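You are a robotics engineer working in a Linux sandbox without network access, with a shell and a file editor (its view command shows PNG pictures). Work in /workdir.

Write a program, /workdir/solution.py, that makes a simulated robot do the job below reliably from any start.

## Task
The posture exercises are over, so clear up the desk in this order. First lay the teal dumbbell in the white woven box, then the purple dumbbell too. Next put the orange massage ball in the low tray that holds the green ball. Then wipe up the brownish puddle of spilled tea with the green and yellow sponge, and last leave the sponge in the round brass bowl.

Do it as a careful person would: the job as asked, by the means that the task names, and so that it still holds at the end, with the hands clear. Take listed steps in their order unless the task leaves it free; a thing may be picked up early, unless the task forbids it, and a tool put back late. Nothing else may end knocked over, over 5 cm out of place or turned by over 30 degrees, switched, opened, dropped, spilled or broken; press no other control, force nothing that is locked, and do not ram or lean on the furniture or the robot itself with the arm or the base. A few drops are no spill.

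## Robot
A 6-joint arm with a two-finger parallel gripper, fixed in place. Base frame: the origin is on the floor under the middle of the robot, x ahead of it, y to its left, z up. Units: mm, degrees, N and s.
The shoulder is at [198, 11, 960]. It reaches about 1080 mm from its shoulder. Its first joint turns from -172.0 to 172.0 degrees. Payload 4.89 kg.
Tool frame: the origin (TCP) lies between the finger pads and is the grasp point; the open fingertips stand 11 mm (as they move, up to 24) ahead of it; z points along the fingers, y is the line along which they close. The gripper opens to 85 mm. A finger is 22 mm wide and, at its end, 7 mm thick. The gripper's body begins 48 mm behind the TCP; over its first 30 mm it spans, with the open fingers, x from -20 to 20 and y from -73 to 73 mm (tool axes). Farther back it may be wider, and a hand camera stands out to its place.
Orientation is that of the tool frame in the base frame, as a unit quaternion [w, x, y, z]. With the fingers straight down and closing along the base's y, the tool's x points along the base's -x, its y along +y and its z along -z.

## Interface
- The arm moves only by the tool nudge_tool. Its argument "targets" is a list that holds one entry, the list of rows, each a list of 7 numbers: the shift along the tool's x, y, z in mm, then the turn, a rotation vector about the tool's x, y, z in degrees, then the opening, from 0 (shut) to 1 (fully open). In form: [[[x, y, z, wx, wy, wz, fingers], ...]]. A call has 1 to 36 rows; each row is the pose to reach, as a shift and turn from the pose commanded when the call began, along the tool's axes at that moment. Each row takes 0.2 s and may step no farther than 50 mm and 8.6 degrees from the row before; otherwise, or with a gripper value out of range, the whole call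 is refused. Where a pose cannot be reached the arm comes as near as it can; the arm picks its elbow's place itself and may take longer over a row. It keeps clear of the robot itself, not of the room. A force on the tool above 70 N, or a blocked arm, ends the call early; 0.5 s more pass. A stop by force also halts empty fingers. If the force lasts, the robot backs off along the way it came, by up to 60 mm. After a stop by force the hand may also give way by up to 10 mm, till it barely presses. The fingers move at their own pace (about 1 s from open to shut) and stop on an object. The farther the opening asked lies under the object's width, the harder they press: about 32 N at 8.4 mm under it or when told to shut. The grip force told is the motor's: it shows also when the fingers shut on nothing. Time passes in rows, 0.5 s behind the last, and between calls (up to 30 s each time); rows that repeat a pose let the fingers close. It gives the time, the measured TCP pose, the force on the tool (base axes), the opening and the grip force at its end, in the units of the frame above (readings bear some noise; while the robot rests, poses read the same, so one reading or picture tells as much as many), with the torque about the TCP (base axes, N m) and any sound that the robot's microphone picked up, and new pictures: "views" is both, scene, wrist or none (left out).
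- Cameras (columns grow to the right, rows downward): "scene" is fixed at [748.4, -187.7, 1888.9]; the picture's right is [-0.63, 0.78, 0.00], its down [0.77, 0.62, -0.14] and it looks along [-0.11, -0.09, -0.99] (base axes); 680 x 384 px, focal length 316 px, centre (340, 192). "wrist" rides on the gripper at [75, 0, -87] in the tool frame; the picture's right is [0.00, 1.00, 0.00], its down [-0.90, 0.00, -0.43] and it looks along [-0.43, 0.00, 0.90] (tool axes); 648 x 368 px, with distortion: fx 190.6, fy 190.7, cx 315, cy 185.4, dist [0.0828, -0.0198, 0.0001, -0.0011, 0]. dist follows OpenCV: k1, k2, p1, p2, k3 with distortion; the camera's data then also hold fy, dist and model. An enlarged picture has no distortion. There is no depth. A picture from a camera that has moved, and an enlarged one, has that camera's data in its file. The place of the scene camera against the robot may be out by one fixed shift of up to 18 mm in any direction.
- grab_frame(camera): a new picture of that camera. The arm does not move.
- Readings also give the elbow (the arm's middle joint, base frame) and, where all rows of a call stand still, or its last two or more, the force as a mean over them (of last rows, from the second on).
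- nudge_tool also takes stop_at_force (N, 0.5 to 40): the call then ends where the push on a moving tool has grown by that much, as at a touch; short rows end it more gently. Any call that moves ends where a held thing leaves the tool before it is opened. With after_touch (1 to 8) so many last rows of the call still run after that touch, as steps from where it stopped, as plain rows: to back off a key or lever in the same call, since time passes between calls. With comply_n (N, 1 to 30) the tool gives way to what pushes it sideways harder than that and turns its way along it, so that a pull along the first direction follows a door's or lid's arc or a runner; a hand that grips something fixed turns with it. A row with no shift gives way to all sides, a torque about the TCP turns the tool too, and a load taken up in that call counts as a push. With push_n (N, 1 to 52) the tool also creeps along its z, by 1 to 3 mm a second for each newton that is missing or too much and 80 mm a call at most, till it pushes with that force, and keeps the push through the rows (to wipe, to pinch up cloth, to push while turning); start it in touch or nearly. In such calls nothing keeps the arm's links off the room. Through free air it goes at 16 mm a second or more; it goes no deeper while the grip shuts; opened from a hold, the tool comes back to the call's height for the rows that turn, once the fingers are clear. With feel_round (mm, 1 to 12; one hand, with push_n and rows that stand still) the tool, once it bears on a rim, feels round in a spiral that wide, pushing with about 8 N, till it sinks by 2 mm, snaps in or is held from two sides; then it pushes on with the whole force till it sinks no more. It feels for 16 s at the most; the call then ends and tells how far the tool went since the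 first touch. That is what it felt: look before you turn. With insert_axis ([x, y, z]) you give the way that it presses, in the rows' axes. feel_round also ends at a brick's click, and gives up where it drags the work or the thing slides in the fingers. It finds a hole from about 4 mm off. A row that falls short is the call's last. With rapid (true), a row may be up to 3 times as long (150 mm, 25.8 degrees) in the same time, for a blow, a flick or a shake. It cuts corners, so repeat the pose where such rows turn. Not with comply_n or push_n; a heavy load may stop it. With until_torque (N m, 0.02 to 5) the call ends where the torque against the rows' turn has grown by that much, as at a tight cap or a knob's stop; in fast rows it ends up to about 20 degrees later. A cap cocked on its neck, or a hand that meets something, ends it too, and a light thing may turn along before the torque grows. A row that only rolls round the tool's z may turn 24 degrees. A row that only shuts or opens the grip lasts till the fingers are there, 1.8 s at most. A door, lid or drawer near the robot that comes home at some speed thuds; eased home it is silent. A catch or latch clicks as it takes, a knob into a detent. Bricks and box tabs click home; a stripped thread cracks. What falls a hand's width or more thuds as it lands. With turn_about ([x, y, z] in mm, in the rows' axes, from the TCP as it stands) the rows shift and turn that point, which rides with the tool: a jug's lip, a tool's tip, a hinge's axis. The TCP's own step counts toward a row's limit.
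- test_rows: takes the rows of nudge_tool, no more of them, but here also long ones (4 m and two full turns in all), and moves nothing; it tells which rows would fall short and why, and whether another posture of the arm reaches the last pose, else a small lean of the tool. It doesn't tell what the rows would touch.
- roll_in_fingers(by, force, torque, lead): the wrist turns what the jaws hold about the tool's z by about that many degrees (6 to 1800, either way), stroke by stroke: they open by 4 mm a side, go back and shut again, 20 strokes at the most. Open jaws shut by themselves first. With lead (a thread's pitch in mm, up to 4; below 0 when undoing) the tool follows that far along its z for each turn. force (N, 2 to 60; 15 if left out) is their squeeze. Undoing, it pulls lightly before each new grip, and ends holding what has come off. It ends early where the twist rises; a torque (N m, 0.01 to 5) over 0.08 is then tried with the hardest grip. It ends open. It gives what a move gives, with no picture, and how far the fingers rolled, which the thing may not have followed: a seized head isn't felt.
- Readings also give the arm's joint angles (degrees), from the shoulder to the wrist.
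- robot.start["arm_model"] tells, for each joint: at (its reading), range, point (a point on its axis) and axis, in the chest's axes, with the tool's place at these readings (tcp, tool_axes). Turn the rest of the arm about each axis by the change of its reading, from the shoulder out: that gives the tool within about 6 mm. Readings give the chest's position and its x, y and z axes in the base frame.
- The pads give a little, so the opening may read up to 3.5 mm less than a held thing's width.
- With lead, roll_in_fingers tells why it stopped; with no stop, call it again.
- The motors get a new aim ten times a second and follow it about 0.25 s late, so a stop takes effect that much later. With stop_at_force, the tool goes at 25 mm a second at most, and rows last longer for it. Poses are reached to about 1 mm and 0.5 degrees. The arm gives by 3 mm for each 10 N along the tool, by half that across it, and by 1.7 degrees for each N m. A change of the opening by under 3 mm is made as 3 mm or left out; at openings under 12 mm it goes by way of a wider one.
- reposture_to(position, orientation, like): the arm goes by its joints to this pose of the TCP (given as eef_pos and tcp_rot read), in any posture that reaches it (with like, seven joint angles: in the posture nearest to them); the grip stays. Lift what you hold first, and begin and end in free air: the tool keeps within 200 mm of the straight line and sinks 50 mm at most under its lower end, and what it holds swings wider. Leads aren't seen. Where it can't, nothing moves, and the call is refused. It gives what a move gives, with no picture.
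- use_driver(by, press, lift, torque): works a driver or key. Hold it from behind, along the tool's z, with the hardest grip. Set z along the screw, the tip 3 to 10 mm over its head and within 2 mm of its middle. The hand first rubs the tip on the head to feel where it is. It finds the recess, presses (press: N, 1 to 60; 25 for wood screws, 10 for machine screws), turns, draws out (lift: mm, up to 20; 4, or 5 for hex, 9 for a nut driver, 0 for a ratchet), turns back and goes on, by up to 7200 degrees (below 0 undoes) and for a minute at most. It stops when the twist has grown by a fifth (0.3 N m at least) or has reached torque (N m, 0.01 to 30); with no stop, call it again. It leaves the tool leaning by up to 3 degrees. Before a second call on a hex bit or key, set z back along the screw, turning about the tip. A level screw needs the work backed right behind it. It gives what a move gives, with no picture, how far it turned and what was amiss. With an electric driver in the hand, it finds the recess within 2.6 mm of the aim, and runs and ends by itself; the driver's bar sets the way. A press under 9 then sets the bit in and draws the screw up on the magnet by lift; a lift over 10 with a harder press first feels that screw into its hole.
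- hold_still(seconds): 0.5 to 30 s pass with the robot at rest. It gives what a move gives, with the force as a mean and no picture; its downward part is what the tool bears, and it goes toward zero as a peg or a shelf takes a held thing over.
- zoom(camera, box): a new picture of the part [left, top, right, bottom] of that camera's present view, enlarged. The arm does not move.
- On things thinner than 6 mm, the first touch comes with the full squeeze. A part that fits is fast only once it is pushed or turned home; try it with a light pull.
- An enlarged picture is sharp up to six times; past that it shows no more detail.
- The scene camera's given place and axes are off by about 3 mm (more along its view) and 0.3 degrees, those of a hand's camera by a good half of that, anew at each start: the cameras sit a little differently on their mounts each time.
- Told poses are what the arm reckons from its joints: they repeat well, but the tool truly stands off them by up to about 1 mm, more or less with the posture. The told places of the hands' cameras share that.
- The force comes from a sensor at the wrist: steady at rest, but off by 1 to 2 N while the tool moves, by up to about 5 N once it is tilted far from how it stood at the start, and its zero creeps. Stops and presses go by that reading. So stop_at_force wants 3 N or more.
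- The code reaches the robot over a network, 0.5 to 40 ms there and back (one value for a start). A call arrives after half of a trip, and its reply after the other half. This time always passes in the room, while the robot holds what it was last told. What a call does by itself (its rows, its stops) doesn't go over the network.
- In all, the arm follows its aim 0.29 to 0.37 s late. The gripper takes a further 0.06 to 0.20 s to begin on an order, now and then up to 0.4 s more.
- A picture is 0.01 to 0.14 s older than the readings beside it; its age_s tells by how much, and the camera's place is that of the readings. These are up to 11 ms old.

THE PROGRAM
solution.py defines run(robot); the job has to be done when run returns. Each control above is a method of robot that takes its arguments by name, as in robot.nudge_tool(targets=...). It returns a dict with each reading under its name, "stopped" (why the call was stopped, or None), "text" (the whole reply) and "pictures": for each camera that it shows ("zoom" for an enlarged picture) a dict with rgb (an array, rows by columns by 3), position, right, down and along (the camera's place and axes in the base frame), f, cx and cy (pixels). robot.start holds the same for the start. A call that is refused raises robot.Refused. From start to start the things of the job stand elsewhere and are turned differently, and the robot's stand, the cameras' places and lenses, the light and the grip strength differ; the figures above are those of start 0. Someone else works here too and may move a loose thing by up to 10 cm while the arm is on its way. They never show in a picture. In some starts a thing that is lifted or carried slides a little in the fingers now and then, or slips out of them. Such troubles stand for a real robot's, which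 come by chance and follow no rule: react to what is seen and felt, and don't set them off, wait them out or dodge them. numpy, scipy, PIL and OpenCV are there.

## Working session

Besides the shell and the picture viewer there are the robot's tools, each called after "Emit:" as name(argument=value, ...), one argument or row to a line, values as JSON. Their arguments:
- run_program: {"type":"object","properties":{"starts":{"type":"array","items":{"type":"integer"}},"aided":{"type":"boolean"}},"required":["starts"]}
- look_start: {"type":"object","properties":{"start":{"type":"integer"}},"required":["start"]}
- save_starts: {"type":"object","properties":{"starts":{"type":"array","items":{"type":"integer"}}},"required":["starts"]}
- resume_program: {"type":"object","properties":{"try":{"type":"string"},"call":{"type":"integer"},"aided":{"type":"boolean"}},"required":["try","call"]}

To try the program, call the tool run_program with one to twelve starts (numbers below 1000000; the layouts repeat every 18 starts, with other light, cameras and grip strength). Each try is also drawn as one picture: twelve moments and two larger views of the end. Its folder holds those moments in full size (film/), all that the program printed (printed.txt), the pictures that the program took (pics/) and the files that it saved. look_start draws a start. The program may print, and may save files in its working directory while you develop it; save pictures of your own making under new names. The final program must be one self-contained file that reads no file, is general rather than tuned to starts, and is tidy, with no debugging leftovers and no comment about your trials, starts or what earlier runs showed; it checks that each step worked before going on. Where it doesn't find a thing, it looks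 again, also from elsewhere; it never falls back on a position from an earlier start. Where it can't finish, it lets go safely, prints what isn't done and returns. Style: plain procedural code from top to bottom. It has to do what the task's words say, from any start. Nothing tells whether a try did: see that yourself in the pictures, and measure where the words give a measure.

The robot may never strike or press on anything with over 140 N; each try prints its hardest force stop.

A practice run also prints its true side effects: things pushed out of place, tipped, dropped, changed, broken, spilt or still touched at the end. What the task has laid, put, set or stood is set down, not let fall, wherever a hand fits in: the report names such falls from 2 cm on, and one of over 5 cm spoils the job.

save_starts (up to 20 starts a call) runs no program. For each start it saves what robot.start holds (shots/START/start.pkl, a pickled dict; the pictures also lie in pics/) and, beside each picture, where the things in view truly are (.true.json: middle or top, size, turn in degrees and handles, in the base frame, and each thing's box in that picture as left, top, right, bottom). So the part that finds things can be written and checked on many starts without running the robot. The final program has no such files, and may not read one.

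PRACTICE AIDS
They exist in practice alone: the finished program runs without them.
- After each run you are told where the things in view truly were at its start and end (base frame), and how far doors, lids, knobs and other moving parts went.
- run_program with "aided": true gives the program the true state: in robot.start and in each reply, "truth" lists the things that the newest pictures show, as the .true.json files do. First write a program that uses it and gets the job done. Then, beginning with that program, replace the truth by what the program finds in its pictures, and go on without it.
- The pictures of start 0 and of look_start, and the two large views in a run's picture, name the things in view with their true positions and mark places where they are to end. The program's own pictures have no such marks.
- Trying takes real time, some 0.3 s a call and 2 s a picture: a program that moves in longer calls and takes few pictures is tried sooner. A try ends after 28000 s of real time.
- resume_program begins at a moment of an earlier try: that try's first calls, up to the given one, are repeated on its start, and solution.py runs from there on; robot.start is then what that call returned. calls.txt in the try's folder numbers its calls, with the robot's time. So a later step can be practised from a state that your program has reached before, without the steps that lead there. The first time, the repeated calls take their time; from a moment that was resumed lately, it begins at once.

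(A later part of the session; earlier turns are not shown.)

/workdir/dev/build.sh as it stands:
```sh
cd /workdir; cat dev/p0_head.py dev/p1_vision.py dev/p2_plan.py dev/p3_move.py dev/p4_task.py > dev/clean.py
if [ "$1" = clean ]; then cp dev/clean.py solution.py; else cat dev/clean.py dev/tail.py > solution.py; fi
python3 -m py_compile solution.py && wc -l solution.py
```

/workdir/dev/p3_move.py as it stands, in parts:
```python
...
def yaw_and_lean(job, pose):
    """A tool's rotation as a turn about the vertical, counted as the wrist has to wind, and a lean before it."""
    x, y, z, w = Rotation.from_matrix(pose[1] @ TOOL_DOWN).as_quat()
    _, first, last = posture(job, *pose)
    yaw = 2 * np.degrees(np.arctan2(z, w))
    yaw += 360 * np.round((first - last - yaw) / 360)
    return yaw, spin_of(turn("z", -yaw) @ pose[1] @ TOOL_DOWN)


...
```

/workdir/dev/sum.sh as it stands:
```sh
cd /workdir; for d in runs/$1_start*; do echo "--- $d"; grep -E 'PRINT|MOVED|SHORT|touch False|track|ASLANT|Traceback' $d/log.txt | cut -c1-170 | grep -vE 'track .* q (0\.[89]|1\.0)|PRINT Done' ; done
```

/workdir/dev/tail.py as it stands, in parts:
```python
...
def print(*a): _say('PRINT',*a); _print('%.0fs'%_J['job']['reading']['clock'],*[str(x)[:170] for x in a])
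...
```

Emit:
run_program(
  starts=[42,43,44,45,46,47,48,49,50,51,52,53],
  aided=true,
)

```text
start 42: the program ran to its end; ended at 274 s after 144 calls; force stops 0; side effects: none; picture: runs/016_start42/film.png
truly, at the start (base frame, mm): dumbbell middle [610.0, -200.0, 748.0], turned 0.0 degrees; woven box middle [620.0, -550.0, 782.0], turned -90.0 degrees; dumbbell middle [610.0, -320.0, 741.0], turned 0.0 degrees; massage ball middle [649.0, -116.0, 746.0], turned 96.0 degrees; ball tray top [839.0, -144.0, 721.0], turned 89.0 degrees; sponge middle [555.0, -13.0, 731.0]; medium metal bowl middle [809.0, 164.0, 748.0], turned 16.0 degrees
truly, at the end (base frame, mm): dumbbell middle [619.0, -500.0, 756.0], turned 0.0 degrees; woven box middle [620.0, -550.0, 782.0], turned -90.0 degrees; dumbbell middle [627.0, -591.0, 749.0], turned 0.0 degrees; massage ball middle [838.0, -179.0, 752.0], turned 143.0 degrees; ball tray top [839.0, -144.0, 721.0], turned 89.0 degrees; sponge middle [810.0, 161.0, 746.0]; medium metal bowl middle [809.0, 164.0, 748.0], turned 16.0 degrees
truly, parts that move: timer dial turns from 0 (shut) to 270 (open) degrees: 0 at the start, 0 to 0 on the way, 0 at the end; start key slides from 0 (shut) to 2 (open) mm: -0 at the start, -0 to -0 on the way, -0 at the end
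273s Done.

start 43: the program ran to its end; ended at 284 s after 150 calls; force stops 0; side effects: none; picture: runs/016_start43/film.png
truly, at the start (base frame, mm): dumbbell middle [699.0, -211.0, 748.0], turned 168.0 degrees; woven box middle [670.0, -550.0, 782.0], turned -90.0 degrees; dumbbell middle [660.0, -320.0, 741.0], turned 0.0 degrees; massage ball middle [777.0, -103.0, 746.0], turned 100.0 degrees; ball tray top [902.0, -74.0, 721.0], turned 94.0 degrees; sponge middle [650.0, -26.0, 731.0]; medium metal bowl middle [925.0, 170.0, 748.0], turned 107.0 degrees
truly, at the end (base frame, mm): dumbbell middle [671.0, -499.0, 756.0], turned 180.0 degrees; woven box middle [670.0, -550.0, 782.0], turned -90.0 degrees; dumbbell middle [669.0, -599.0, 749.0], turned -13.0 degrees; massage ball middle [902.0, -106.0, 752.0], turned 165.0 degrees; ball tray top [902.0, -74.0, 721.0], turned 94.0 degrees; sponge middle [927.0, 166.0, 747.0]; medium metal bowl middle [925.0, 170.0, 748.0], turned 107.0 degrees
truly, parts that move: timer dial turns from 0 (shut) to 270 (open) degrees: 0 at the start, 0 to 0 on the way, 0 at the end; start key slides from 0 (shut) to 2 (open) mm: -0 at the start, -0 to -0 on the way, -0 at the end
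282s Done.

start 44: the program ran to its end; ended at 267 s after 143 calls; force stops 0; side effects: none; picture: runs/016_start44/film.png
truly, at the start (base frame, mm): dumbbell middle [665.0, -223.0, 748.0], turned 169.0 degrees; woven box middle [670.0, -550.0, 782.0], turned -90.0 degrees; dumbbell middle [725.0, -331.0, 741.0], turned 175.0 degrees; massage ball middle [766.0, 7.0, 746.0], turned -108.0 degrees; ball tray top [910.0, -120.0, 721.0], turned -90.0 degrees; sponge middle [651.0, -61.0, 731.0]; medium metal bowl middle [1010.0, 148.0, 748.0], turned -102.0 degrees
truly, at the end (base frame, mm): dumbbell middle [672.0, -497.0, 756.0], turned 180.0 degrees; woven box middle [670.0, -550.0, 782.0], turned -90.0 degrees; dumbbell middle [668.0, -597.0, 749.0], turned 165.0 degrees; massage ball middle [910.0, -82.0, 752.0], turned -137.0 degrees; ball tray top [910.0, -120.0, 721.0], turned -90.0 degrees; sponge middle [1013.0, 146.0, 746.0]; medium metal bowl middle [1010.0, 148.0, 748.0], turned -102.0 degrees
truly, parts that move: timer dial turns from 0 (shut) to 270 (open) degrees: 0 at the start, 0 to 0 on the way, 0 at the end; start key slides from 0 (shut) to 2 (open) mm: -0 at the start, -0 to -0 on the way, -0 at the end
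265s Done.

start 45: the program ran to its end; ended at 264 s after 143 calls; force stops 0; side effects: none; picture: runs/016_start45/film.png
truly, at the start (base frame, mm): dumbbell middle [694.0, -173.0, 748.0], turned 174.0 degrees; woven box middle [670.0, -550.0, 782.0], turned -90.0 degrees; dumbbell middle [660.0, -320.0, 741.0], turned 0.0 degrees; massage ball middle [737.0, -34.0, 746.0], turned -126.0 degrees; ball tray top [910.0, -120.0, 721.0], turned -90.0 degrees; sponge middle [577.0, -48.0, 731.0]; medium metal bowl middle [879.0, 156.0, 748.0], turned 55.0 degrees
truly, at the end (base frame, mm): dumbbell middle [670.0, -496.0, 756.0], turned 180.0 degrees; woven box middle [670.0, -550.0, 782.0], turned -90.0 degrees; dumbbell middle [677.0, -577.0, 749.0], turned 0.0 degrees; massage ball middle [909.0, -84.0, 752.0], turned -170.0 degrees; ball tray top [910.0, -120.0, 721.0], turned -90.0 degrees; sponge middle [881.0, 155.0, 746.0]; medium metal bowl middle [879.0, 156.0, 748.0], turned 55.0 degrees
truly, parts that move: timer dial turns from 0 (shut) to 270 (open) degrees: 0 at the start, 0 to 0 on the way, 0 at the end; start key slides from 0 (shut) to 2 (open) mm: -0 at the start, -0 to -0 on the way, -0 at the end
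262s Done.

start 46: the program ran to its end; ended at 292 s after 149 calls; force stops 0; side effects: none; picture: runs/016_start46/film.png
truly, at the start (base frame, mm): dumbbell middle [660.0, -250.0, 748.0], turned 0.0 degrees; woven box middle [675.0, -726.0, 782.0], turned 89.0 degrees; dumbbell middle [683.0, -353.0, 741.0], turned 9.0 degrees; massage ball middle [698.0, -82.0, 746.0], turned 94.0 degrees; ball tray top [887.0, -188.0, 721.0], turned 111.0 degrees; sponge middle [587.0, -94.0, 731.0]; medium metal bowl middle [864.0, 75.0, 748.0], turned 1.0 degrees
truly, at the end (base frame, mm): dumbbell middle [674.0, -674.0, 756.0], turned 179.0 degrees; woven box middle [675.0, -726.0, 782.0], turned 89.0 degrees; dumbbell middle [681.0, -763.0, 749.0], turned -1.0 degrees; massage ball middle [899.0, -219.0, 752.0], turned 116.0 degrees; ball tray top [887.0, -188.0, 721.0], turned 111.0 degrees; sponge middle [863.0, 77.0, 747.0]; medium metal bowl middle [864.0, 75.0, 748.0], turned 1.0 degrees
truly, parts that move: timer dial turns from 0 (shut) to 270 (open) degrees: 0 at the start, 0 to 0 on the way, 0 at the end; start key slides from 0 (shut) to 2 (open) mm: -0 at the start, -0 to -0 on the way, -0 at the end
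290s Done.

start 47: the program ran to its end; ended at 273 s after 144 calls; force stops 0; side effects: none; picture: runs/016_start47/film.png
truly, at the start (base frame, mm): dumbbell middle [660.0, -200.0, 748.0], turned 0.0 degrees; woven box middle [670.0, -550.0, 782.0], turned -90.0 degrees; dumbbell middle [631.0, -317.0, 741.0], turned -25.0 degrees; massage ball middle [750.0, -70.0, 746.0], turned -90.0 degrees; ball tray top [882.0, -54.0, 721.0], turned -112.0 degrees; sponge middle [650.0, -40.0, 731.0]; medium metal bowl middle [841.0, 169.0, 748.0], turned 10.0 degrees
truly, at the end (base frame, mm): dumbbell middle [671.0, -497.0, 756.0], turned 0.0 degrees; woven box middle [670.0, -550.0, 782.0], turned -90.0 degrees; dumbbell middle [675.0, -599.0, 749.0], turned -15.0 degrees; massage ball middle [894.0, -20.0, 752.0], turned -133.0 degrees; ball tray top [882.0, -54.0, 721.0], turned -112.0 degrees; sponge middle [843.0, 166.0, 746.0]; medium metal bowl middle [841.0, 169.0, 748.0], turned 10.0 degrees
truly, parts that move: timer dial turns from 0 (shut) to 270 (open) degrees: 0 at the start, 0 to 0 on the way, 0 at the end; start key slides from 0 (shut) to 2 (open) mm: -0 at the start, -0 to -0 on the way, -0 at the end; left pedal turns from 0 (shut) to 360 (open) degrees: -0 at the start, -0 to -0 on the way, -0 at the end
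271s Done.

start 48: the program ran to its end; ended at 277 s after 148 calls; force stops 0; side effects: none; picture: runs/016_start48/film.png
truly, at the start (base frame, mm): dumbbell middle [702.0, -228.0, 748.0], turned -172.0 degrees; woven box middle [720.0, -550.0, 782.0], turned -90.0 degrees; dumbbell middle [710.0, -320.0, 741.0], turned 0.0 degrees; massage ball middle [833.0, -87.0, 746.0], turned 111.0 degrees; ball tray top [960.0, -120.0, 721.0], turned -90.0 degrees; sponge middle [638.0, -63.0, 731.0]; medium metal bowl middle [1063.0, 160.0, 748.0], turned -172.0 degrees
truly, at the end (base frame, mm): dumbbell middle [722.0, -501.0, 756.0], turned 179.0 degrees; woven box middle [720.0, -550.0, 782.0], turned -90.0 degrees; dumbbell middle [726.0, -591.0, 749.0], turned 0.0 degrees; massage ball middle [957.0, -84.0, 752.0], turned 100.0 degrees; ball tray top [960.0, -120.0, 721.0], turned -90.0 degrees; sponge middle [1066.0, 158.0, 747.0]; medium metal bowl middle [1063.0, 160.0, 748.0], turned -172.0 degrees
truly, parts that move: timer dial turns from 0 (shut) to 270 (open) degrees: 0 at the start, 0 to 0 on the way, 0 at the end; start key slides from 0 (shut) to 2 (open) mm: -0 at the start, -0 to -0 on the way, -0 at the end
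276s Done.

start 49: the program ran to its end; ended at 276 s after 147 calls; force stops 0; side effects: none; picture: runs/016_start49/film.png
truly, at the start (base frame, mm): dumbbell middle [688.0, -245.0, 748.0], turned 4.0 degrees; woven box middle [668.0, -645.0, 782.0], turned -91.0 degrees; dumbbell middle [701.0, -353.0, 741.0], turned 167.0 degrees; massage ball middle [772.0, -100.0, 746.0], turned -37.0 degrees; ball tray top [910.0, -170.0, 721.0], turned -90.0 degrees; sponge middle [621.0, -118.0, 731.0]; medium metal bowl middle [899.0, 101.0, 748.0], turned 9.0 degrees
truly, at the end (base frame, mm): dumbbell middle [670.0, -592.0, 756.0], turned -2.0 degrees; woven box middle [668.0, -645.0, 782.0], turned -91.0 degrees; dumbbell middle [666.0, -685.0, 749.0], turned -2.0 degrees; massage ball middle [910.0, -134.0, 752.0], turned 82.0 degrees; ball tray top [910.0, -170.0, 721.0], turned -90.0 degrees; sponge middle [899.0, 102.0, 746.0]; medium metal bowl middle [899.0, 101.0, 748.0], turned 9.0 degrees
truly, parts that move: timer dial turns from 0 (shut) to 270 (open) degrees: 0 at the start, 0 to 0 on the way, 0 at the end; start key slides from 0 (shut) to 2 (open) mm: -0 at the start, -0 to -0 on the way, -0 at the end
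275s Done.

start 50: the program ran to its end; ended at 292 s after 151 calls; force stops 0; side effects: none; picture: runs/016_start50/film.png
truly, at the start (base frame, mm): dumbbell middle [713.0, -189.0, 748.0], turned 166.0 degrees; woven box middle [701.0, -598.0, 782.0], turned -96.0 degrees; dumbbell middle [736.0, -347.0, 741.0], turned 8.0 degrees; massage ball middle [806.0, 6.0, 746.0], turned -86.0 degrees; ball tray top [918.0, -148.0, 721.0], turned -87.0 degrees; sponge middle [712.0, -49.0, 731.0]; medium metal bowl middle [861.0, 159.0, 748.0], turned 96.0 degrees
truly, at the end (base frame, mm): dumbbell middle [706.0, -547.0, 756.0], turned 174.0 degrees; woven box middle [701.0, -598.0, 782.0], turned -96.0 degrees; dumbbell middle [698.0, -627.0, 749.0], turned 175.0 degrees; massage ball middle [914.0, -111.0, 752.0], turned 35.0 degrees; ball tray top [918.0, -148.0, 721.0], turned -87.0 degrees; sponge middle [861.0, 159.0, 747.0]; medium metal bowl middle [861.0, 159.0, 748.0], turned 96.0 degrees
truly, parts that move: timer dial turns from 0 (shut) to 270 (open) degrees: 0 at the start, 0 to 0 on the way, 0 at the end; start key slides from 0 (shut) to 2 (open) mm: -0 at the start, -0 to -0 on the way, -0 at the end; left pedal turns from 0 (shut) to 360 (open) degrees: -0 at the start, -0 to -0 on the way, -0 at the end
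291s Done.

start 51: the program ran to its end; ended at 266 s after 138 calls; force stops 0; side effects: none; picture: runs/016_start51/film.png
truly, at the start (base frame, mm): dumbbell middle [660.0, -150.0, 748.0], turned 0.0 degrees; woven box middle [670.0, -500.0, 782.0], turned -90.0 degrees; dumbbell middle [694.0, -252.0, 741.0], turned -169.0 degrees; massage ball middle [721.0, 19.0, 746.0], turned -89.0 degrees; ball tray top [870.0, -71.0, 721.0], turned 0.0 degrees; sponge middle [620.0, -30.0, 731.0]; medium metal bowl middle [985.0, 222.0, 748.0], turned 94.0 degrees
truly, at the end (base frame, mm): dumbbell middle [670.0, -449.0, 756.0], turned -1.0 degrees; woven box middle [670.0, -500.0, 782.0], turned -90.0 degrees; dumbbell middle [677.0, -538.0, 749.0], turned -180.0 degrees; massage ball middle [832.0, -70.0, 752.0], turned -48.0 degrees; ball tray top [870.0, -71.0, 721.0], turned 0.0 degrees; sponge middle [987.0, 221.0, 746.0]; medium metal bowl middle [985.0, 222.0, 748.0], turned 94.0 degrees
truly, parts that move: timer dial turns from 0 (shut) to 270 (open) degrees: 0 at the start, 0 to 0 on the way, 0 at the end; start key slides from 0 (shut) to 2 (open) mm: -0 at the start, -0 to -0 on the way, -0 at the end
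264s Done.

start 52: the program ran to its end; ended at 273 s after 140 calls; force stops 0; side effects: none; picture: runs/016_start52/film.png
truly, at the start (base frame, mm): dumbbell middle [620.0, -165.0, 748.0], turned -177.0 degrees; woven box middle [620.0, -550.0, 782.0], turned -90.0 degrees; dumbbell middle [596.0, -313.0, 741.0], turned -145.0 degrees; massage ball middle [673.0, -24.0, 746.0], turned 92.0 degrees; ball tray top [828.0, -152.0, 721.0], turned 104.0 degrees; sponge middle [531.0, -21.0, 731.0]; medium metal bowl middle [844.0, 133.0, 748.0], turned -13.0 degrees
truly, at the end (base frame, mm): dumbbell middle [621.0, -498.0, 756.0], turned 179.0 degrees; woven box middle [620.0, -550.0, 782.0], turned -90.0 degrees; dumbbell middle [628.0, -578.0, 749.0], turned -180.0 degrees; massage ball middle [837.0, -190.0, 752.0], turned -19.0 degrees; ball tray top [828.0, -152.0, 721.0], turned 104.0 degrees; sponge middle [846.0, 132.0, 746.0]; medium metal bowl middle [844.0, 133.0, 748.0], turned -13.0 degrees
truly, parts that move: timer dial turns from 0 (shut) to 270 (open) degrees: 0 at the start, 0 to 0 on the way, 0 at the end; start key slides from 0 (shut) to 2 (open) mm: -0 at the start, -0 to -0 on the way, -0 at the end
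272s Done.

start 53: the program ran to its end; ended at 280 s after 145 calls; force stops 0; side effects: none; picture: runs/016_start53/film.png
truly, at the start (base frame, mm): dumbbell middle [710.0, -200.0, 748.0], turned 0.0 degrees; woven box middle [720.0, -550.0, 782.0], turned -90.0 degrees; dumbbell middle [746.0, -314.0, 741.0], turned -161.0 degrees; massage ball middle [810.0, 57.0, 746.0], turned -95.0 degrees; ball tray top [903.0, -152.0, 721.0], turned 90.0 degrees; sponge middle [761.0, -98.0, 731.0]; medium metal bowl middle [1048.0, 154.0, 748.0], turned 93.0 degrees
truly, at the end (base frame, mm): dumbbell middle [721.0, -500.0, 756.0], turned -1.0 degrees; woven box middle [720.0, -550.0, 782.0], turned -90.0 degrees; dumbbell middle [719.0, -581.0, 749.0], turned -179.0 degrees; massage ball middle [902.0, -188.0, 752.0], turned -56.0 degrees; ball tray top [903.0, -152.0, 721.0], turned 90.0 degrees; sponge middle [1051.0, 153.0, 746.0]; medium metal bowl middle [1048.0, 154.0, 748.0], turned 93.0 degrees
truly, parts that move: timer dial turns from 0 (shut) to 270 (open) degrees: 0 at the start, 0 to 0 on the way, 0 at the end; start key slides from 0 (shut) to 2 (open) mm: -0 at the start, -0 to -0 on the way, -0 at the end
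278s Done.
```

```bash
cd /workdir; sh dev/sum.sh 016 | cut -c1-160 | grep -v '^---' | head -30; sed -i 's/    x, y, z, w = Rotation.from_matrix(pose\[1\] @ TOOL_DOWN).as_quat()/    z, w = Rotation.from_matrix(pose[1] @ TOOL_DOWN).as_quat()[2:]/' dev/p3_move.py; grep -n "as_quat" dev/p3_move.py; sh dev/build.sh clean; grep -n -i -E "truth|aided|start ?[0-9]|trial|debug|open\(|pickle|print" solution.py
```

```text
 55.9 TRUTH MOVED purple dumbbell [ 660. -320.  741.] -> [ 690. -362.  741.]
 58.5 #30  track purple dumbbell q 0.00 [0. 0. 0.] err [-33.4  42.4   0. ] 5.4 tilt 0
251.6 #136  track sponge q 0.55 [ 2.1 -1.2  0.9] err [-1.9  1.1 -4. ] -0.4 tilt 0
261.5 #141  track sponge q 0.60 [8.9 0.1 4.8] err [7.7 1.1 1. ] 0.5 tilt 0
 37.3 #20 touch False at [ 705.8 -546.6  765.2] lean 10 j6 -41 spare 32 dz 67.0 F [0.5, -0.1, -19.8]
250.3 #131  track sponge q 0.70 [2.6 0.1 0.9] err [-1.5 -0.5 -3. ] 1.7 tilt 0
139.4 #72  track sponge q 0.70 [0. 0. 0.] err [-2.  -0.8  0. ] -0.2 tilt 0
251.2 #132  track sponge q 0.42 [4.5 0.9 0. ] err [1.8 0.1 1.9] 2.0 tilt 0
263.9 #138  track sponge q 0.76 [23.2  0.2 12.5] err [18.4  0.4  7. ] 0.4 tilt 0
50:    z, w = Rotation.from_matrix(pose[1] @ TOOL_DOWN).as_quat()[2:]
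1411 solution.py
265:    footprint = spec["size"][0] * spec["size"][1]
273:        if label == 0 or not 0.15 * footprint < areas[label] < 6 * footprint:
279:            members = [k for k in range(1, count) if areas[k] > 0.03 * footprint
1288:            print("While drawing back:", setback)
1388:            print(f"{words}: {setback}")
1411:    print("Not done: " + "; ".join(undone) if undone else "Done.")
```

Emit:
run_program(
  starts=[1000,1001,1002,1003,1004,1005,1006,1007,1008,1009,1010,1011],
)

```text
start 1000: the program ran to its end; ended at 286 s after 147 calls; force stops 0; side effects: none; picture: runs/017_start1000/film.png
truly, at the start (base frame, mm): dumbbell middle [660.0, -250.0, 748.0], turned 0.0 degrees; woven box middle [675.0, -726.0, 782.0], turned 89.0 degrees; dumbbell middle [683.0, -353.0, 741.0], turned 9.0 degrees; massage ball middle [698.0, -82.0, 746.0], turned 94.0 degrees; ball tray top [887.0, -188.0, 721.0], turned 111.0 degrees; sponge middle [587.0, -94.0, 731.0]; medium metal bowl middle [864.0, 75.0, 748.0], turned 1.0 degrees; massage ball middle [873.0, -151.0, 752.0], turned 111.0 degrees
truly, at the end (base frame, mm): dumbbell middle [674.0, -672.0, 756.0], turned 179.0 degrees; woven box middle [675.0, -726.0, 782.0], turned 89.0 degrees; dumbbell middle [673.0, -774.0, 749.0], turned -16.0 degrees; massage ball middle [900.0, -223.0, 752.0], turned 154.0 degrees; ball tray top [887.0, -188.0, 721.0], turned 111.0 degrees; sponge middle [865.0, 72.0, 746.0]; medium metal bowl middle [864.0, 75.0, 748.0], turned 1.0 degrees
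truly, parts that move: timer dial turns from 0 (shut) to 270 (open) degrees: 0 at the start, 0 to 0 on the way, 0 at the end; start key slides from 0 (shut) to 2 (open) mm: -0 at the start, -0 to -0 on the way, -0 at the end
Done.

start 1001: the program ran to its end; ended at 275 s after 147 calls; force stops 0; side effects: none; picture: runs/017_start1001/film.png
truly, at the start (base frame, mm): dumbbell middle [660.0, -200.0, 748.0], turned 0.0 degrees; woven box middle [670.0, -550.0, 782.0], turned -90.0 degrees; dumbbell middle [631.0, -317.0, 741.0], turned -25.0 degrees; massage ball middle [750.0, -70.0, 746.0], turned -90.0 degrees; ball tray top [882.0, -54.0, 721.0], turned -112.0 degrees; sponge middle [650.0, -40.0, 731.0]; medium metal bowl middle [841.0, 169.0, 748.0], turned 10.0 degrees
truly, at the end (base frame, mm): dumbbell middle [671.0, -502.0, 756.0], turned 0.0 degrees; woven box middle [670.0, -550.0, 782.0], turned -90.0 degrees; dumbbell middle [677.0, -594.0, 749.0], turned 1.0 degrees; massage ball middle [891.0, -22.0, 752.0], turned -133.0 degrees; ball tray top [882.0, -54.0, 721.0], turned -112.0 degrees; sponge middle [838.0, 167.0, 747.0]; medium metal bowl middle [841.0, 169.0, 748.0], turned 10.0 degrees
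truly, parts that move: timer dial turns from 0 (shut) to 270 (open) degrees: 0 at the start, 0 to 0 on the way, 0 at the end; start key slides from 0 (shut) to 2 (open) mm: -0 at the start, -0 to -0 on the way, -0 at the end
Done.

start 1002: the program ran to its end; ended at 285 s after 152 calls; force stops 0; side effects: none; picture: runs/017_start1002/film.png
truly, at the start (base frame, mm): dumbbell middle [702.0, -228.0, 748.0], turned -172.0 degrees; woven box middle [720.0, -550.0, 782.0], turned -90.0 degrees; dumbbell middle [710.0, -320.0, 741.0], turned 0.0 degrees; massage ball middle [833.0, -87.0, 746.0], turned 111.0 degrees; ball tray top [960.0, -120.0, 721.0], turned -90.0 degrees; sponge middle [638.0, -63.0, 731.0]; medium metal bowl middle [1063.0, 160.0, 748.0], turned -172.0 degrees
truly, at the end (base frame, mm): dumbbell middle [720.0, -498.0, 756.0], turned -180.0 degrees; woven box middle [721.0, -551.0, 782.0], turned -90.0 degrees; dumbbell middle [728.0, -588.0, 749.0], turned 1.0 degrees; massage ball middle [959.0, -84.0, 752.0], turned 147.0 degrees; ball tray top [960.0, -120.0, 721.0], turned -90.0 degrees; sponge middle [1066.0, 160.0, 746.0]; medium metal bowl middle [1063.0, 160.0, 748.0], turned -172.0 degrees
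truly, parts that move: timer dial turns from 0 (shut) to 270 (open) degrees: 0 at the start, 0 to 0 on the way, 0 at the end; start key slides from 0 (shut) to 2 (open) mm: -0 at the start, -0 to -0 on the way, -0 at the end
Done.

start 1003: the program ran to its end; ended at 289 s after 150 calls; force stops 0; side effects: none; picture: runs/017_start1003/film.png
truly, at the start (base frame, mm): dumbbell middle [688.0, -245.0, 748.0], turned 4.0 degrees; woven box middle [668.0, -645.0, 782.0], turned -91.0 degrees; dumbbell middle [701.0, -353.0, 741.0], turned 167.0 degrees; massage ball middle [772.0, -100.0, 746.0], turned -37.0 degrees; ball tray top [910.0, -170.0, 721.0], turned -90.0 degrees; sponge middle [621.0, -118.0, 731.0]; medium metal bowl middle [899.0, 101.0, 748.0], turned 9.0 degrees
truly, at the end (base frame, mm): dumbbell middle [667.0, -602.0, 756.0], turned 180.0 degrees; woven box middle [668.0, -645.0, 782.0], turned -91.0 degrees; dumbbell middle [658.0, -684.0, 749.0], turned 179.0 degrees; massage ball middle [911.0, -133.0, 752.0], turned -81.0 degrees; ball tray top [910.0, -170.0, 721.0], turned -90.0 degrees; sponge middle [900.0, 101.0, 746.0]; medium metal bowl middle [899.0, 101.0, 748.0], turned 9.0 degrees
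truly, parts that move: timer dial turns from 0 (shut) to 270 (open) degrees: 0 at the start, 0 to 0 on the way, 0 at the end; start key slides from 0 (shut) to 2 (open) mm: -0 at the start, -0 to -0 on the way, -0 at the end; left pedal turns from 0 (shut) to 360 (open) degrees: -0 at the start, -0 to -0 on the way, -0 at the end
Done.

start 1004: the program ran to its end; ended at 282 s after 142 calls; force stops 0; side effects: none; picture: runs/017_start1004/film.png
truly, at the start (base frame, mm): dumbbell middle [713.0, -189.0, 748.0], turned 166.0 degrees; woven box middle [701.0, -598.0, 782.0], turned -96.0 degrees; dumbbell middle [736.0, -347.0, 741.0], turned 8.0 degrees; massage ball middle [806.0, 6.0, 746.0], turned -86.0 degrees; ball tray top [918.0, -148.0, 721.0], turned -87.0 degrees; sponge middle [712.0, -49.0, 731.0]; medium metal bowl middle [861.0, 159.0, 748.0], turned 96.0 degrees
truly, at the end (base frame, mm): dumbbell middle [708.0, -545.0, 756.0], turned 174.0 degrees; woven box middle [701.0, -598.0, 782.0], turned -96.0 degrees; dumbbell middle [692.0, -628.0, 749.0], turned 174.0 degrees; massage ball middle [917.0, -114.0, 752.0], turned -60.0 degrees; ball tray top [918.0, -148.0, 721.0], turned -87.0 degrees; sponge middle [863.0, 158.0, 746.0]; medium metal bowl middle [861.0, 159.0, 748.0], turned 96.0 degrees
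truly, parts that move: timer dial turns from 0 (shut) to 270 (open) degrees: 0 at the start, 0 to 0 on the way, 0 at the end; start key slides from 0 (shut) to 2 (open) mm: -0 at the start, -0 to -0 on the way, -0 at the end
Done.

start 1005: the program ran to its end; ended at 273 s after 146 calls; force stops 0; side effects: none; picture: runs/017_start1005/film.png
truly, at the start (base frame, mm): dumbbell middle [660.0, -150.0, 748.0], turned 0.0 degrees; woven box middle [670.0, -500.0, 782.0], turned -90.0 degrees; dumbbell middle [694.0, -252.0, 741.0], turned -169.0 degrees; massage ball middle [721.0, 19.0, 746.0], turned -89.0 degrees; ball tray top [870.0, -71.0, 721.0], turned 0.0 degrees; sponge middle [620.0, -30.0, 731.0]; medium metal bowl middle [985.0, 222.0, 748.0], turned 94.0 degrees
truly, at the end (base frame, mm): dumbbell middle [671.0, -448.0, 756.0], turned 0.0 degrees; woven box middle [670.0, -500.0, 782.0], turned -90.0 degrees; dumbbell middle [678.0, -528.0, 749.0], turned -180.0 degrees; massage ball middle [835.0, -70.0, 752.0], turned -134.0 degrees; ball tray top [870.0, -71.0, 721.0], turned 0.0 degrees; sponge middle [987.0, 221.0, 747.0]; medium metal bowl middle [985.0, 222.0, 748.0], turned 94.0 degrees
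truly, parts that move: timer dial turns from 0 (shut) to 270 (open) degrees: 0 at the start, 0 to 0 on the way, 0 at the end; start key slides from 0 (shut) to 2 (open) mm: -0 at the start, -0 to -0 on the way, -0 at the end
Done.

start 1006: the program ran to its end; ended at 267 s after 145 calls; force stops 0; side effects: none; picture: runs/017_start1006/film.png
truly, at the start (base frame, mm): dumbbell middle [620.0, -165.0, 748.0], turned -177.0 degrees; woven box middle [620.0, -550.0, 782.0], turned -90.0 degrees; dumbbell middle [596.0, -313.0, 741.0], turned -145.0 degrees; massage ball middle [673.0, -24.0, 746.0], turned 92.0 degrees; ball tray top [828.0, -152.0, 721.0], turned 104.0 degrees; sponge middle [531.0, -21.0, 731.0]; medium metal bowl middle [844.0, 133.0, 748.0], turned -13.0 degrees
truly, at the end (base frame, mm): dumbbell middle [621.0, -499.0, 756.0], turned 180.0 degrees; woven box middle [620.0, -550.0, 782.0], turned -90.0 degrees; dumbbell middle [628.0, -603.0, 749.0], turned -165.0 degrees; massage ball middle [836.0, -189.0, 752.0], turned 138.0 degrees; ball tray top [828.0, -152.0, 721.0], turned 104.0 degrees; sponge middle [844.0, 132.0, 747.0]; medium metal bowl middle [844.0, 133.0, 748.0], turned -13.0 degrees
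truly, parts that move: timer dial turns from 0 (shut) to 270 (open) degrees: 0 at the start, 0 to 0 on the way, 0 at the end; start key slides from 0 (shut) to 2 (open) mm: -0 at the start, -0 to -0 on the way, -0 at the end; left pedal turns from 0 (shut) to 360 (open) degrees: -0 at the start, -0 to -0 on the way, -0 at the end
Done.

start 1007: the program ran to its end; ended at 271 s after 144 calls; force stops 0; side effects: none; picture: runs/017_start1007/film.png
truly, at the start (base frame, mm): dumbbell middle [710.0, -200.0, 748.0], turned 0.0 degrees; woven box middle [720.0, -550.0, 782.0], turned -90.0 degrees; dumbbell middle [746.0, -314.0, 741.0], turned -161.0 degrees; massage ball middle [810.0, 57.0, 746.0], turned -95.0 degrees; ball tray top [903.0, -152.0, 721.0], turned 90.0 degrees; sponge middle [761.0, -98.0, 731.0]; medium metal bowl middle [1048.0, 154.0, 748.0], turned 93.0 degrees
truly, at the end (base frame, mm): dumbbell middle [719.0, -501.0, 756.0], turned -1.0 degrees; woven box middle [720.0, -550.0, 782.0], turned -90.0 degrees; dumbbell middle [720.0, -582.0, 749.0], turned -180.0 degrees; massage ball middle [900.0, -192.0, 752.0], turned -140.0 degrees; ball tray top [903.0, -152.0, 721.0], turned 90.0 degrees; sponge middle [1044.0, 152.0, 746.0]; medium metal bowl middle [1048.0, 154.0, 748.0], turned 93.0 degrees
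truly, parts that move: timer dial turns from 0 (shut) to 270 (open) degrees: 0 at the start, 0 to 0 on the way, 0 at the end; start key slides from 0 (shut) to 2 (open) mm: -0 at the start, -0 to -0 on the way, -0 at the end
Done.

start 1008: the program ran to its end; ended at 272 s after 143 calls; force stops 0; side effects: none; picture: runs/017_start1008/film.png
truly, at the start (base frame, mm): dumbbell middle [673.0, -210.0, 748.0], turned 10.0 degrees; woven box middle [669.0, -585.0, 782.0], turned -86.0 degrees; dumbbell middle [702.0, -370.0, 741.0], turned -9.0 degrees; massage ball middle [776.0, -96.0, 746.0], turned 71.0 degrees; ball tray top [905.0, -188.0, 721.0], turned -85.0 degrees; sponge middle [636.0, -99.0, 731.0]; medium metal bowl middle [859.0, 85.0, 748.0], turned 33.0 degrees
truly, at the end (base frame, mm): dumbbell middle [665.0, -534.0, 756.0], turned 4.0 degrees; woven box middle [669.0, -585.0, 782.0], turned -86.0 degrees; dumbbell middle [671.0, -631.0, 749.0], turned -10.0 degrees; massage ball middle [902.0, -153.0, 752.0], turned 139.0 degrees; ball tray top [905.0, -188.0, 721.0], turned -85.0 degrees; sponge middle [860.0, 83.0, 747.0]; medium metal bowl middle [859.0, 85.0, 748.0], turned 33.0 degrees
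truly, parts that move: timer dial turns from 0 (shut) to 270 (open) degrees: 0 at the start, 0 to 0 on the way, 0 at the end; start key slides from 0 (shut) to 2 (open) mm: -0 at the start, -0 to -0 on the way, -0 at the end
Done.

start 1009: the program ran to its end; ended at 339 s after 170 calls; force stops 0; side effects: none; picture: runs/017_start1009/film.png
truly, at the start (base frame, mm): dumbbell middle [667.0, -224.0, 748.0], turned -172.0 degrees; woven box middle [720.0, -600.0, 782.0], turned -90.0 degrees; dumbbell middle [750.0, -369.0, 741.0], turned 3.0 degrees; massage ball middle [801.0, -68.0, 746.0], turned -56.0 degrees; ball tray top [922.0, -198.0, 721.0], turned -89.0 degrees; sponge middle [645.0, -87.0, 731.0]; medium metal bowl middle [982.0, 89.0, 748.0], turned -2.0 degrees
truly, at the end (base frame, mm): dumbbell middle [719.0, -549.0, 756.0], turned 0.0 degrees; woven box middle [720.0, -600.0, 782.0], turned -90.0 degrees; dumbbell middle [714.0, -638.0, 749.0], turned -1.0 degrees; massage ball middle [920.0, -158.0, 752.0], turned 157.0 degrees; ball tray top [922.0, -198.0, 721.0], turned -89.0 degrees; sponge middle [984.0, 88.0, 747.0]; medium metal bowl middle [982.0, 89.0, 748.0], turned -2.0 degrees
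truly, parts that move: timer dial turns from 0 (shut) to 270 (open) degrees: 0 at the start, 0 to 0 on the way, 0 at the end; start key slides from 0 (shut) to 2 (open) mm: -0 at the start, -0 to -0 on the way, -0 at the end
lay the teal dumbbell in the box: stopped in row 5: the held thing left the tool; the commanded pose is now the measured one
lay the teal dumbbell in the box: stopped in row 6: the held thing left the tool; the commanded pose is now the measured one
While drawing back: stopped in row 3: the held thing left the tool; the commanded pose is now the measured one
Done.

start 1010: the program ran to its end; ended at 280 s after 142 calls; force stops 0; side effects: none; picture: runs/017_start1010/film.png
truly, at the start (base frame, mm): dumbbell middle [623.0, -209.0, 748.0], turned -12.0 degrees; woven box middle [670.0, -550.0, 782.0], turned -90.0 degrees; dumbbell middle [660.0, -320.0, 741.0], turned 0.0 degrees; massage ball middle [781.0, -73.0, 746.0], turned 84.0 degrees; ball tray top [910.0, -127.0, 721.0], turned 94.0 degrees; sponge middle [631.0, -73.0, 731.0]; medium metal bowl middle [837.0, 117.0, 748.0], turned 177.0 degrees
truly, at the end (base frame, mm): dumbbell middle [670.0, -497.0, 756.0], turned 0.0 degrees; woven box middle [670.0, -550.0, 782.0], turned -90.0 degrees; dumbbell middle [678.0, -587.0, 749.0], turned 0.0 degrees; massage ball middle [912.0, -165.0, 752.0], turned 150.0 degrees; ball tray top [910.0, -127.0, 721.0], turned 94.0 degrees; sponge middle [839.0, 117.0, 746.0]; medium metal bowl middle [837.0, 117.0, 748.0], turned 177.0 degrees
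truly, parts that move: timer dial turns from 0 (shut) to 270 (open) degrees: 0 at the start, 0 to 0 on the way, 0 at the end; start key slides from 0 (shut) to 2 (open) mm: -0 at the start, -0 to -0 on the way, -0 at the end
Done.

start 1011: the program ran to its end; ended at 276 s after 142 calls; force stops 0; side effects: none; picture: runs/017_start1011/film.png
truly, at the start (base frame, mm): dumbbell middle [660.0, -200.0, 748.0], turned 0.0 degrees; woven box middle [670.0, -550.0, 782.0], turned -90.0 degrees; dumbbell middle [635.0, -311.0, 741.0], turned 163.0 degrees; massage ball middle [723.0, 1.0, 746.0], turned 108.0 degrees; ball tray top [910.0, -120.0, 721.0], turned -90.0 degrees; sponge middle [647.0, -107.0, 731.0]; medium metal bowl middle [804.0, 153.0, 748.0], turned 88.0 degrees
truly, at the end (base frame, mm): dumbbell middle [672.0, -498.0, 756.0], turned 0.0 degrees; woven box middle [670.0, -550.0, 782.0], turned -90.0 degrees; dumbbell middle [677.0, -598.0, 749.0], turned 165.0 degrees; massage ball middle [909.0, -83.0, 752.0], turned 169.0 degrees; ball tray top [910.0, -120.0, 721.0], turned -90.0 degrees; sponge middle [807.0, 151.0, 747.0]; medium metal bowl middle [804.0, 153.0, 748.0], turned 88.0 degrees
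truly, parts that move: timer dial turns from 0 (shut) to 270 (open) degrees: 0 at the start, 0 to 0 on the way, 0 at the end; start key slides from 0 (shut) to 2 (open) mm: -0 at the start, -0 to -0 on the way, -0 at the end
Done.
```

```bash
cd /workdir; sed -n 8,60p runs/017_start1009/calls.txt | cut -c1-220; grep -l "touch False" runs/016*/log.txt; grep -h -B8 -A10 "touch False" runs/016*/log.txt | cut -c1-250; ls runs/017_start1009/pics | head -60
```

```text
8 17.2 s nudge_tool
9 17.2 s grab_frame
10 20.8 s nudge_tool
11 20.8 s grab_frame
12 23.1 s nudge_tool
13 24.9 s nudge_tool
14 26.2 s nudge_tool
15 28.7 s hold_still
16 30.6 s nudge_tool
17 34.4 s nudge_tool
18 34.5 s grab_frame
19 35.6 s zoom
20 41.9 s nudge_tool
21 41.9 s grab_frame
22 44.6 s nudge_tool
23 44.6 s grab_frame
24 48.2 s nudge_tool
25 48.2 s grab_frame
26 50.5 s nudge_tool
27 52.8 s nudge_tool
28 55.3 s hold_still
29 56.3 s nudge_tool
30 58.8 s hold_still
31 61.1 s nudge_tool
32 65.0 s nudge_tool
33 65.0 s grab_frame
34 66.3 s zoom
35 72.8 s nudge_tool
36 72.8 s grab_frame
37 75.5 s nudge_tool
38 75.5 s grab_frame
39 79.0 s nudge_tool
40 79.1 s grab_frame
41 81.6 s nudge_tool
42 83.5 s nudge_tool
43 85.1 s nudge_tool
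44 86.9 s nudge_tool
45 90.2 s nudge_tool
46 93.5 s nudge_tool
47 97.4 s nudge_tool
48 97.4 s grab_frame
49 99.0 s nudge_tool
50 105.1 s nudge_tool
51 108.4 s nudge_tool
52 108.4 s grab_frame
53 111.4 s nudge_tool
54 113.3 s nudge_tool
55 116.4 s nudge_tool
56 116.4 s grab_frame
57 120.3 s nudge_tool
58 120.3 s grab_frame
59 123.0 s nudge_tool
60 123.0 s grab_frame
runs/016_start50/log.txt
 31.4 #17  track teal dumbbell q 0.97 [ 1.3  0.1 -3.6] err [-0.1  0.3  1.5] 0.3 tilt 1
 31.4 #17  held teal dumbbell in tool [-1.6  0.   9.5] pitch 10.4 roll 0.7 err [-0.1  0.1  1.5] 0.3 tilt 1 gap 28.9 34.6 F [0.7, 0.0, -19.2]
 31.4 #17  cont box q 0.89 s 0.55 [ 700.9 -596.2  715. ] err [-0.1  1.8] 0.5 tilt 0
 31.4 #17  loose purple dumbbell q 0.93 s 0.90 [ 735.1 -347.2  741. ] err [-0.9 -0.2  0. ] 0.3 tilt 0 
 32.9 #19 STOP stopped in row 20: the force on the tool changed by as much as was asked; the commanded pose now lies on the row's line, as far al [706.0, -546.9, 832.2] F [0.5, -0.1, -19.8] gap 28.9 34.7
 37.3 #20  track teal dumbbell q 0.99 [ -1.6   0.2 -10. ] err [-1.7 -0.5 -1.4] 0.7 tilt 2
 37.3 #20  held teal dumbbell in tool [-1.8 -0.  19.6] pitch 6.9 roll -0.5 err [-1.6 -0.4 -1.4] 0.7 tilt 2 gap 28.9 34.7 F [0.5, -0.1, -19.8]
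 37.3 #20  cont box q 0.50 s 0.14 [ 701.6 -596.6  715. ] err [0.6 1.4] 1.7 tilt 0
 37.3 #20 touch False at [ 705.8 -546.6  765.2] lean 10 j6 -41 spare 32 dz 67.0 F [0.5, -0.1, -19.8]
 40.7 #23  track teal dumbbell q 0.97 [ 0.6 -0.3  0.9] err [-1.1 -0.5 -0.5] 0.7 tilt 2
 40.7 #23  held teal dumbbell in tool [-2.3 -0.  18.7] pitch 8.1 roll -0.4 err [-1.1 -0.3 -0.5] 0.7 tilt 2 gap 28.9 34.8 F [0.5, -0.3, -19.3]
 40.7 #23  cont box q 0.90 s 0.59 [ 700.3 -597.   715. ] err [-0.7  1. ] 0.4 tilt 0
 40.7 #23  loose purple dumbbell q 0.94 s 0.89 [ 735.1 -347.2  741. ] err [-0.9 -0.2  0. ] 0.2 tilt 0 
 48.2 #26 STOP stopped in row 14: the force on the tool changed by as much as was asked; the commanded pose now lies on the row's line, as far al [705.6, -547.2, 774.2] F [1.9, -0.7, -16.3] gap 28.9 35.1
 51.4 #27  track teal dumbbell q 0.99 [-0.8  0.1 -1.2] err [-1.6 -0.1 -1.8] 0.7 tilt 0
 51.4 #27  held teal dumbbell in tool [-1.7  0.  19.9] pitch 6.3 roll -0.2 err [-1.6 -0.2 -1.8] 0.7 tilt 0 gap 28.9 35.1 F [1.9, -0.7, -16.3]
 51.4 #27 touch True at [ 705.5 -547.1  774.3] lean 8 j6 -42 spare 43 dz -0.1 F [1.9, -0.7, -16.3]
 54.4 #28 fingers 46 46.3 0.0 F [0.3, -0.1, 0.9] [706.2, -547.2, 773.2]
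 59.4 #31  cont box q 0.84 s 0.79 [ 699.9 -596.6  715. ] err [-1.1  1.4] 0.7 tilt 0
000_scene.json
000_scene.png
000_wrist.json
000_wrist.png
002_scene.json
002_scene.png
003_zoom.json
003_zoom.png
006_wrist.json
006_wrist.png
008_wrist.json
008_wrist.png
011_wrist.json
011_wrist.png
013_wrist.json
013_wrist.png
023_scene.json
023_scene.png
024_zoom.json
024_zoom.png
027_wrist.json
027_wrist.png
029_wrist.json
029_wrist.png
032_wrist.json
032_wrist.png
042_scene.json
042_scene.png
043_zoom.json
043_zoom.png
046_wrist.json
046_wrist.png
048_wrist.json
048_wrist.png
051_wrist.json
051_wrist.png
062_wrist.json
062_wrist.png
067_wrist.json
067_wrist.png
072_wrist.json
072_wrist.png
075_wrist.json
075_wrist.png
077_wrist.json
077_wrist.png
079_wrist.json
079_wrist.png
087_wrist.json
087_wrist.png
092_wrist.json
092_wrist.png
097_wrist.json
097_wrist.png
099_wrist.json
099_wrist.png
102_wrist.json
102_wrist.png
104_wrist.json
104_wrist.png
```

View /workdir/runs/017_start1009/film.png

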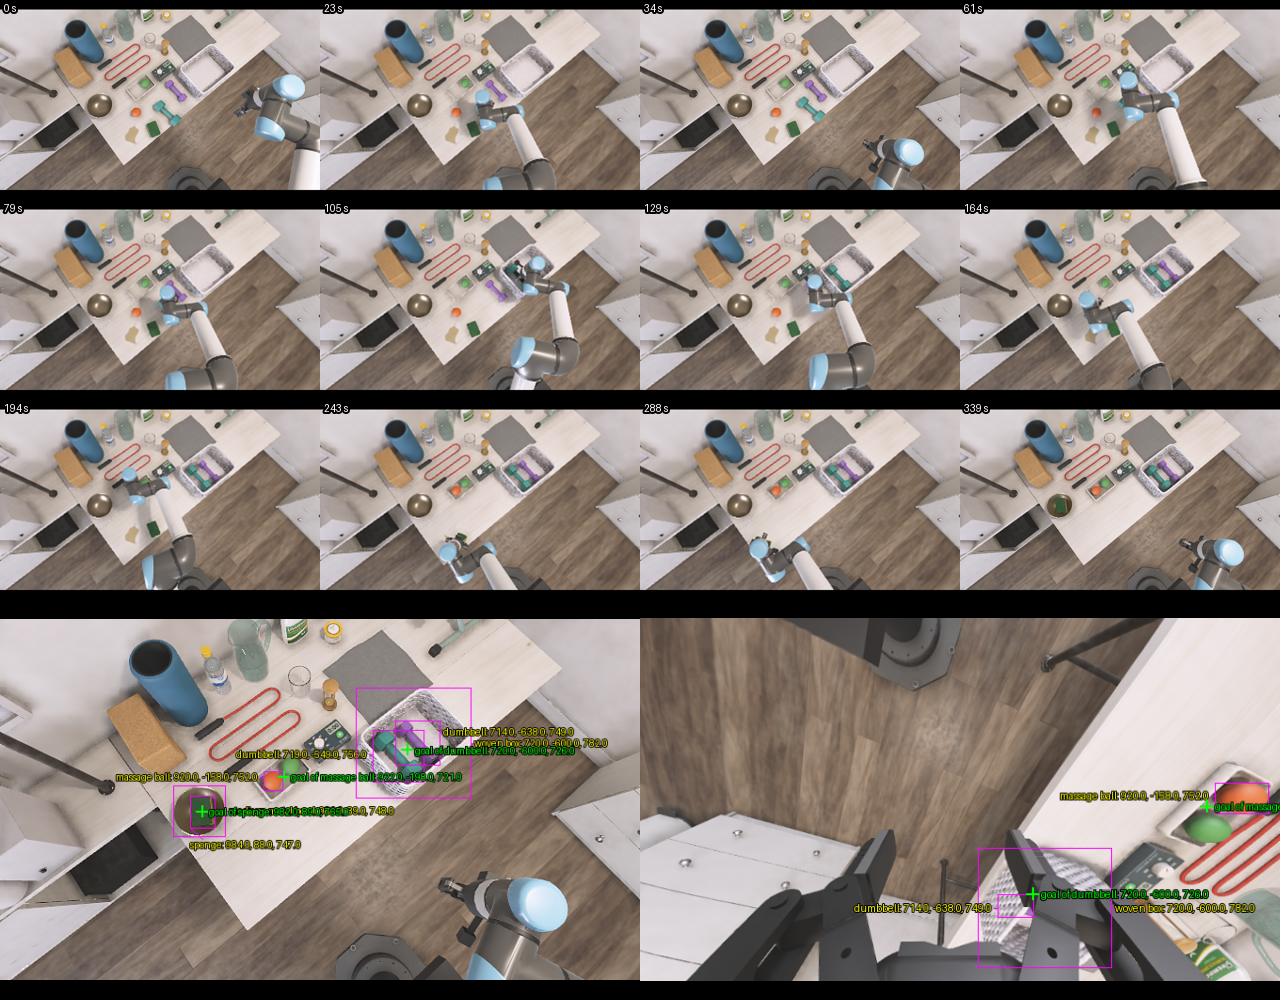

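```bash
cd /workdir; python3 - <<'E'
import cv2,numpy as np
d='runs/017_start1009/pics/'
n=['013','027','032','046','051','062']
im=[cv2.putText(cv2.imread(d+k+'_wrist.png'),k,(10,30),0,1,(0,0,255),2) for k in n]
cv2.imwrite('dev/t.png',np.vstack([np.hstack(im[i:i+2]) for i in (0,2,4)]))
E
cp solution.py dev/final_v1.py; sh dev/build.sh
```

```text
1511 solution.py
```

View /workdir/dev/t.png

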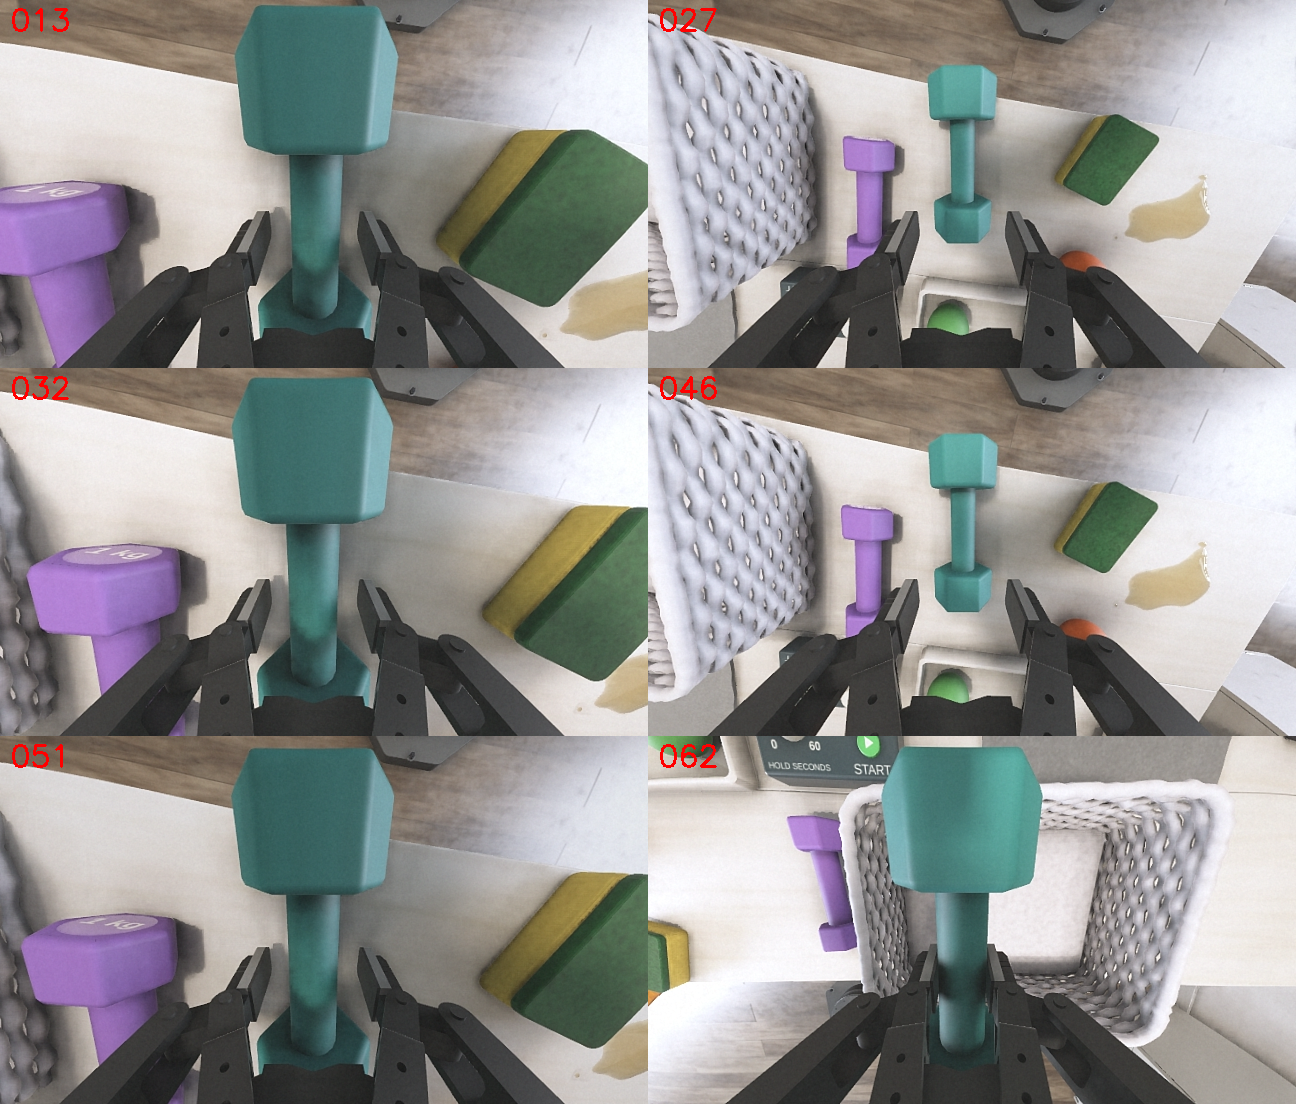

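```bash
cd /workdir; cat > solution.py <<'E'
def show(r):
    print({k:r.get(k) for k in ('clock','eef_pos','force','moment','finger_gap','gripper_force','stopped')}, [(t['name'],t.get('centre'),t.get('tilt')) for t in r.get('truth') or [] if t['name']=='dumbbell'])
def run(robot):
    show(robot.start)
    r=robot.grab_frame(camera='wrist'); show(r)
    for k in range(4):
        r=robot.nudge_tool(targets=[[[0,0,-4*i,0,0,0,0] for i in range(1,3)]],views='wrist'); show(r)
E
```

```text
(no output)
```

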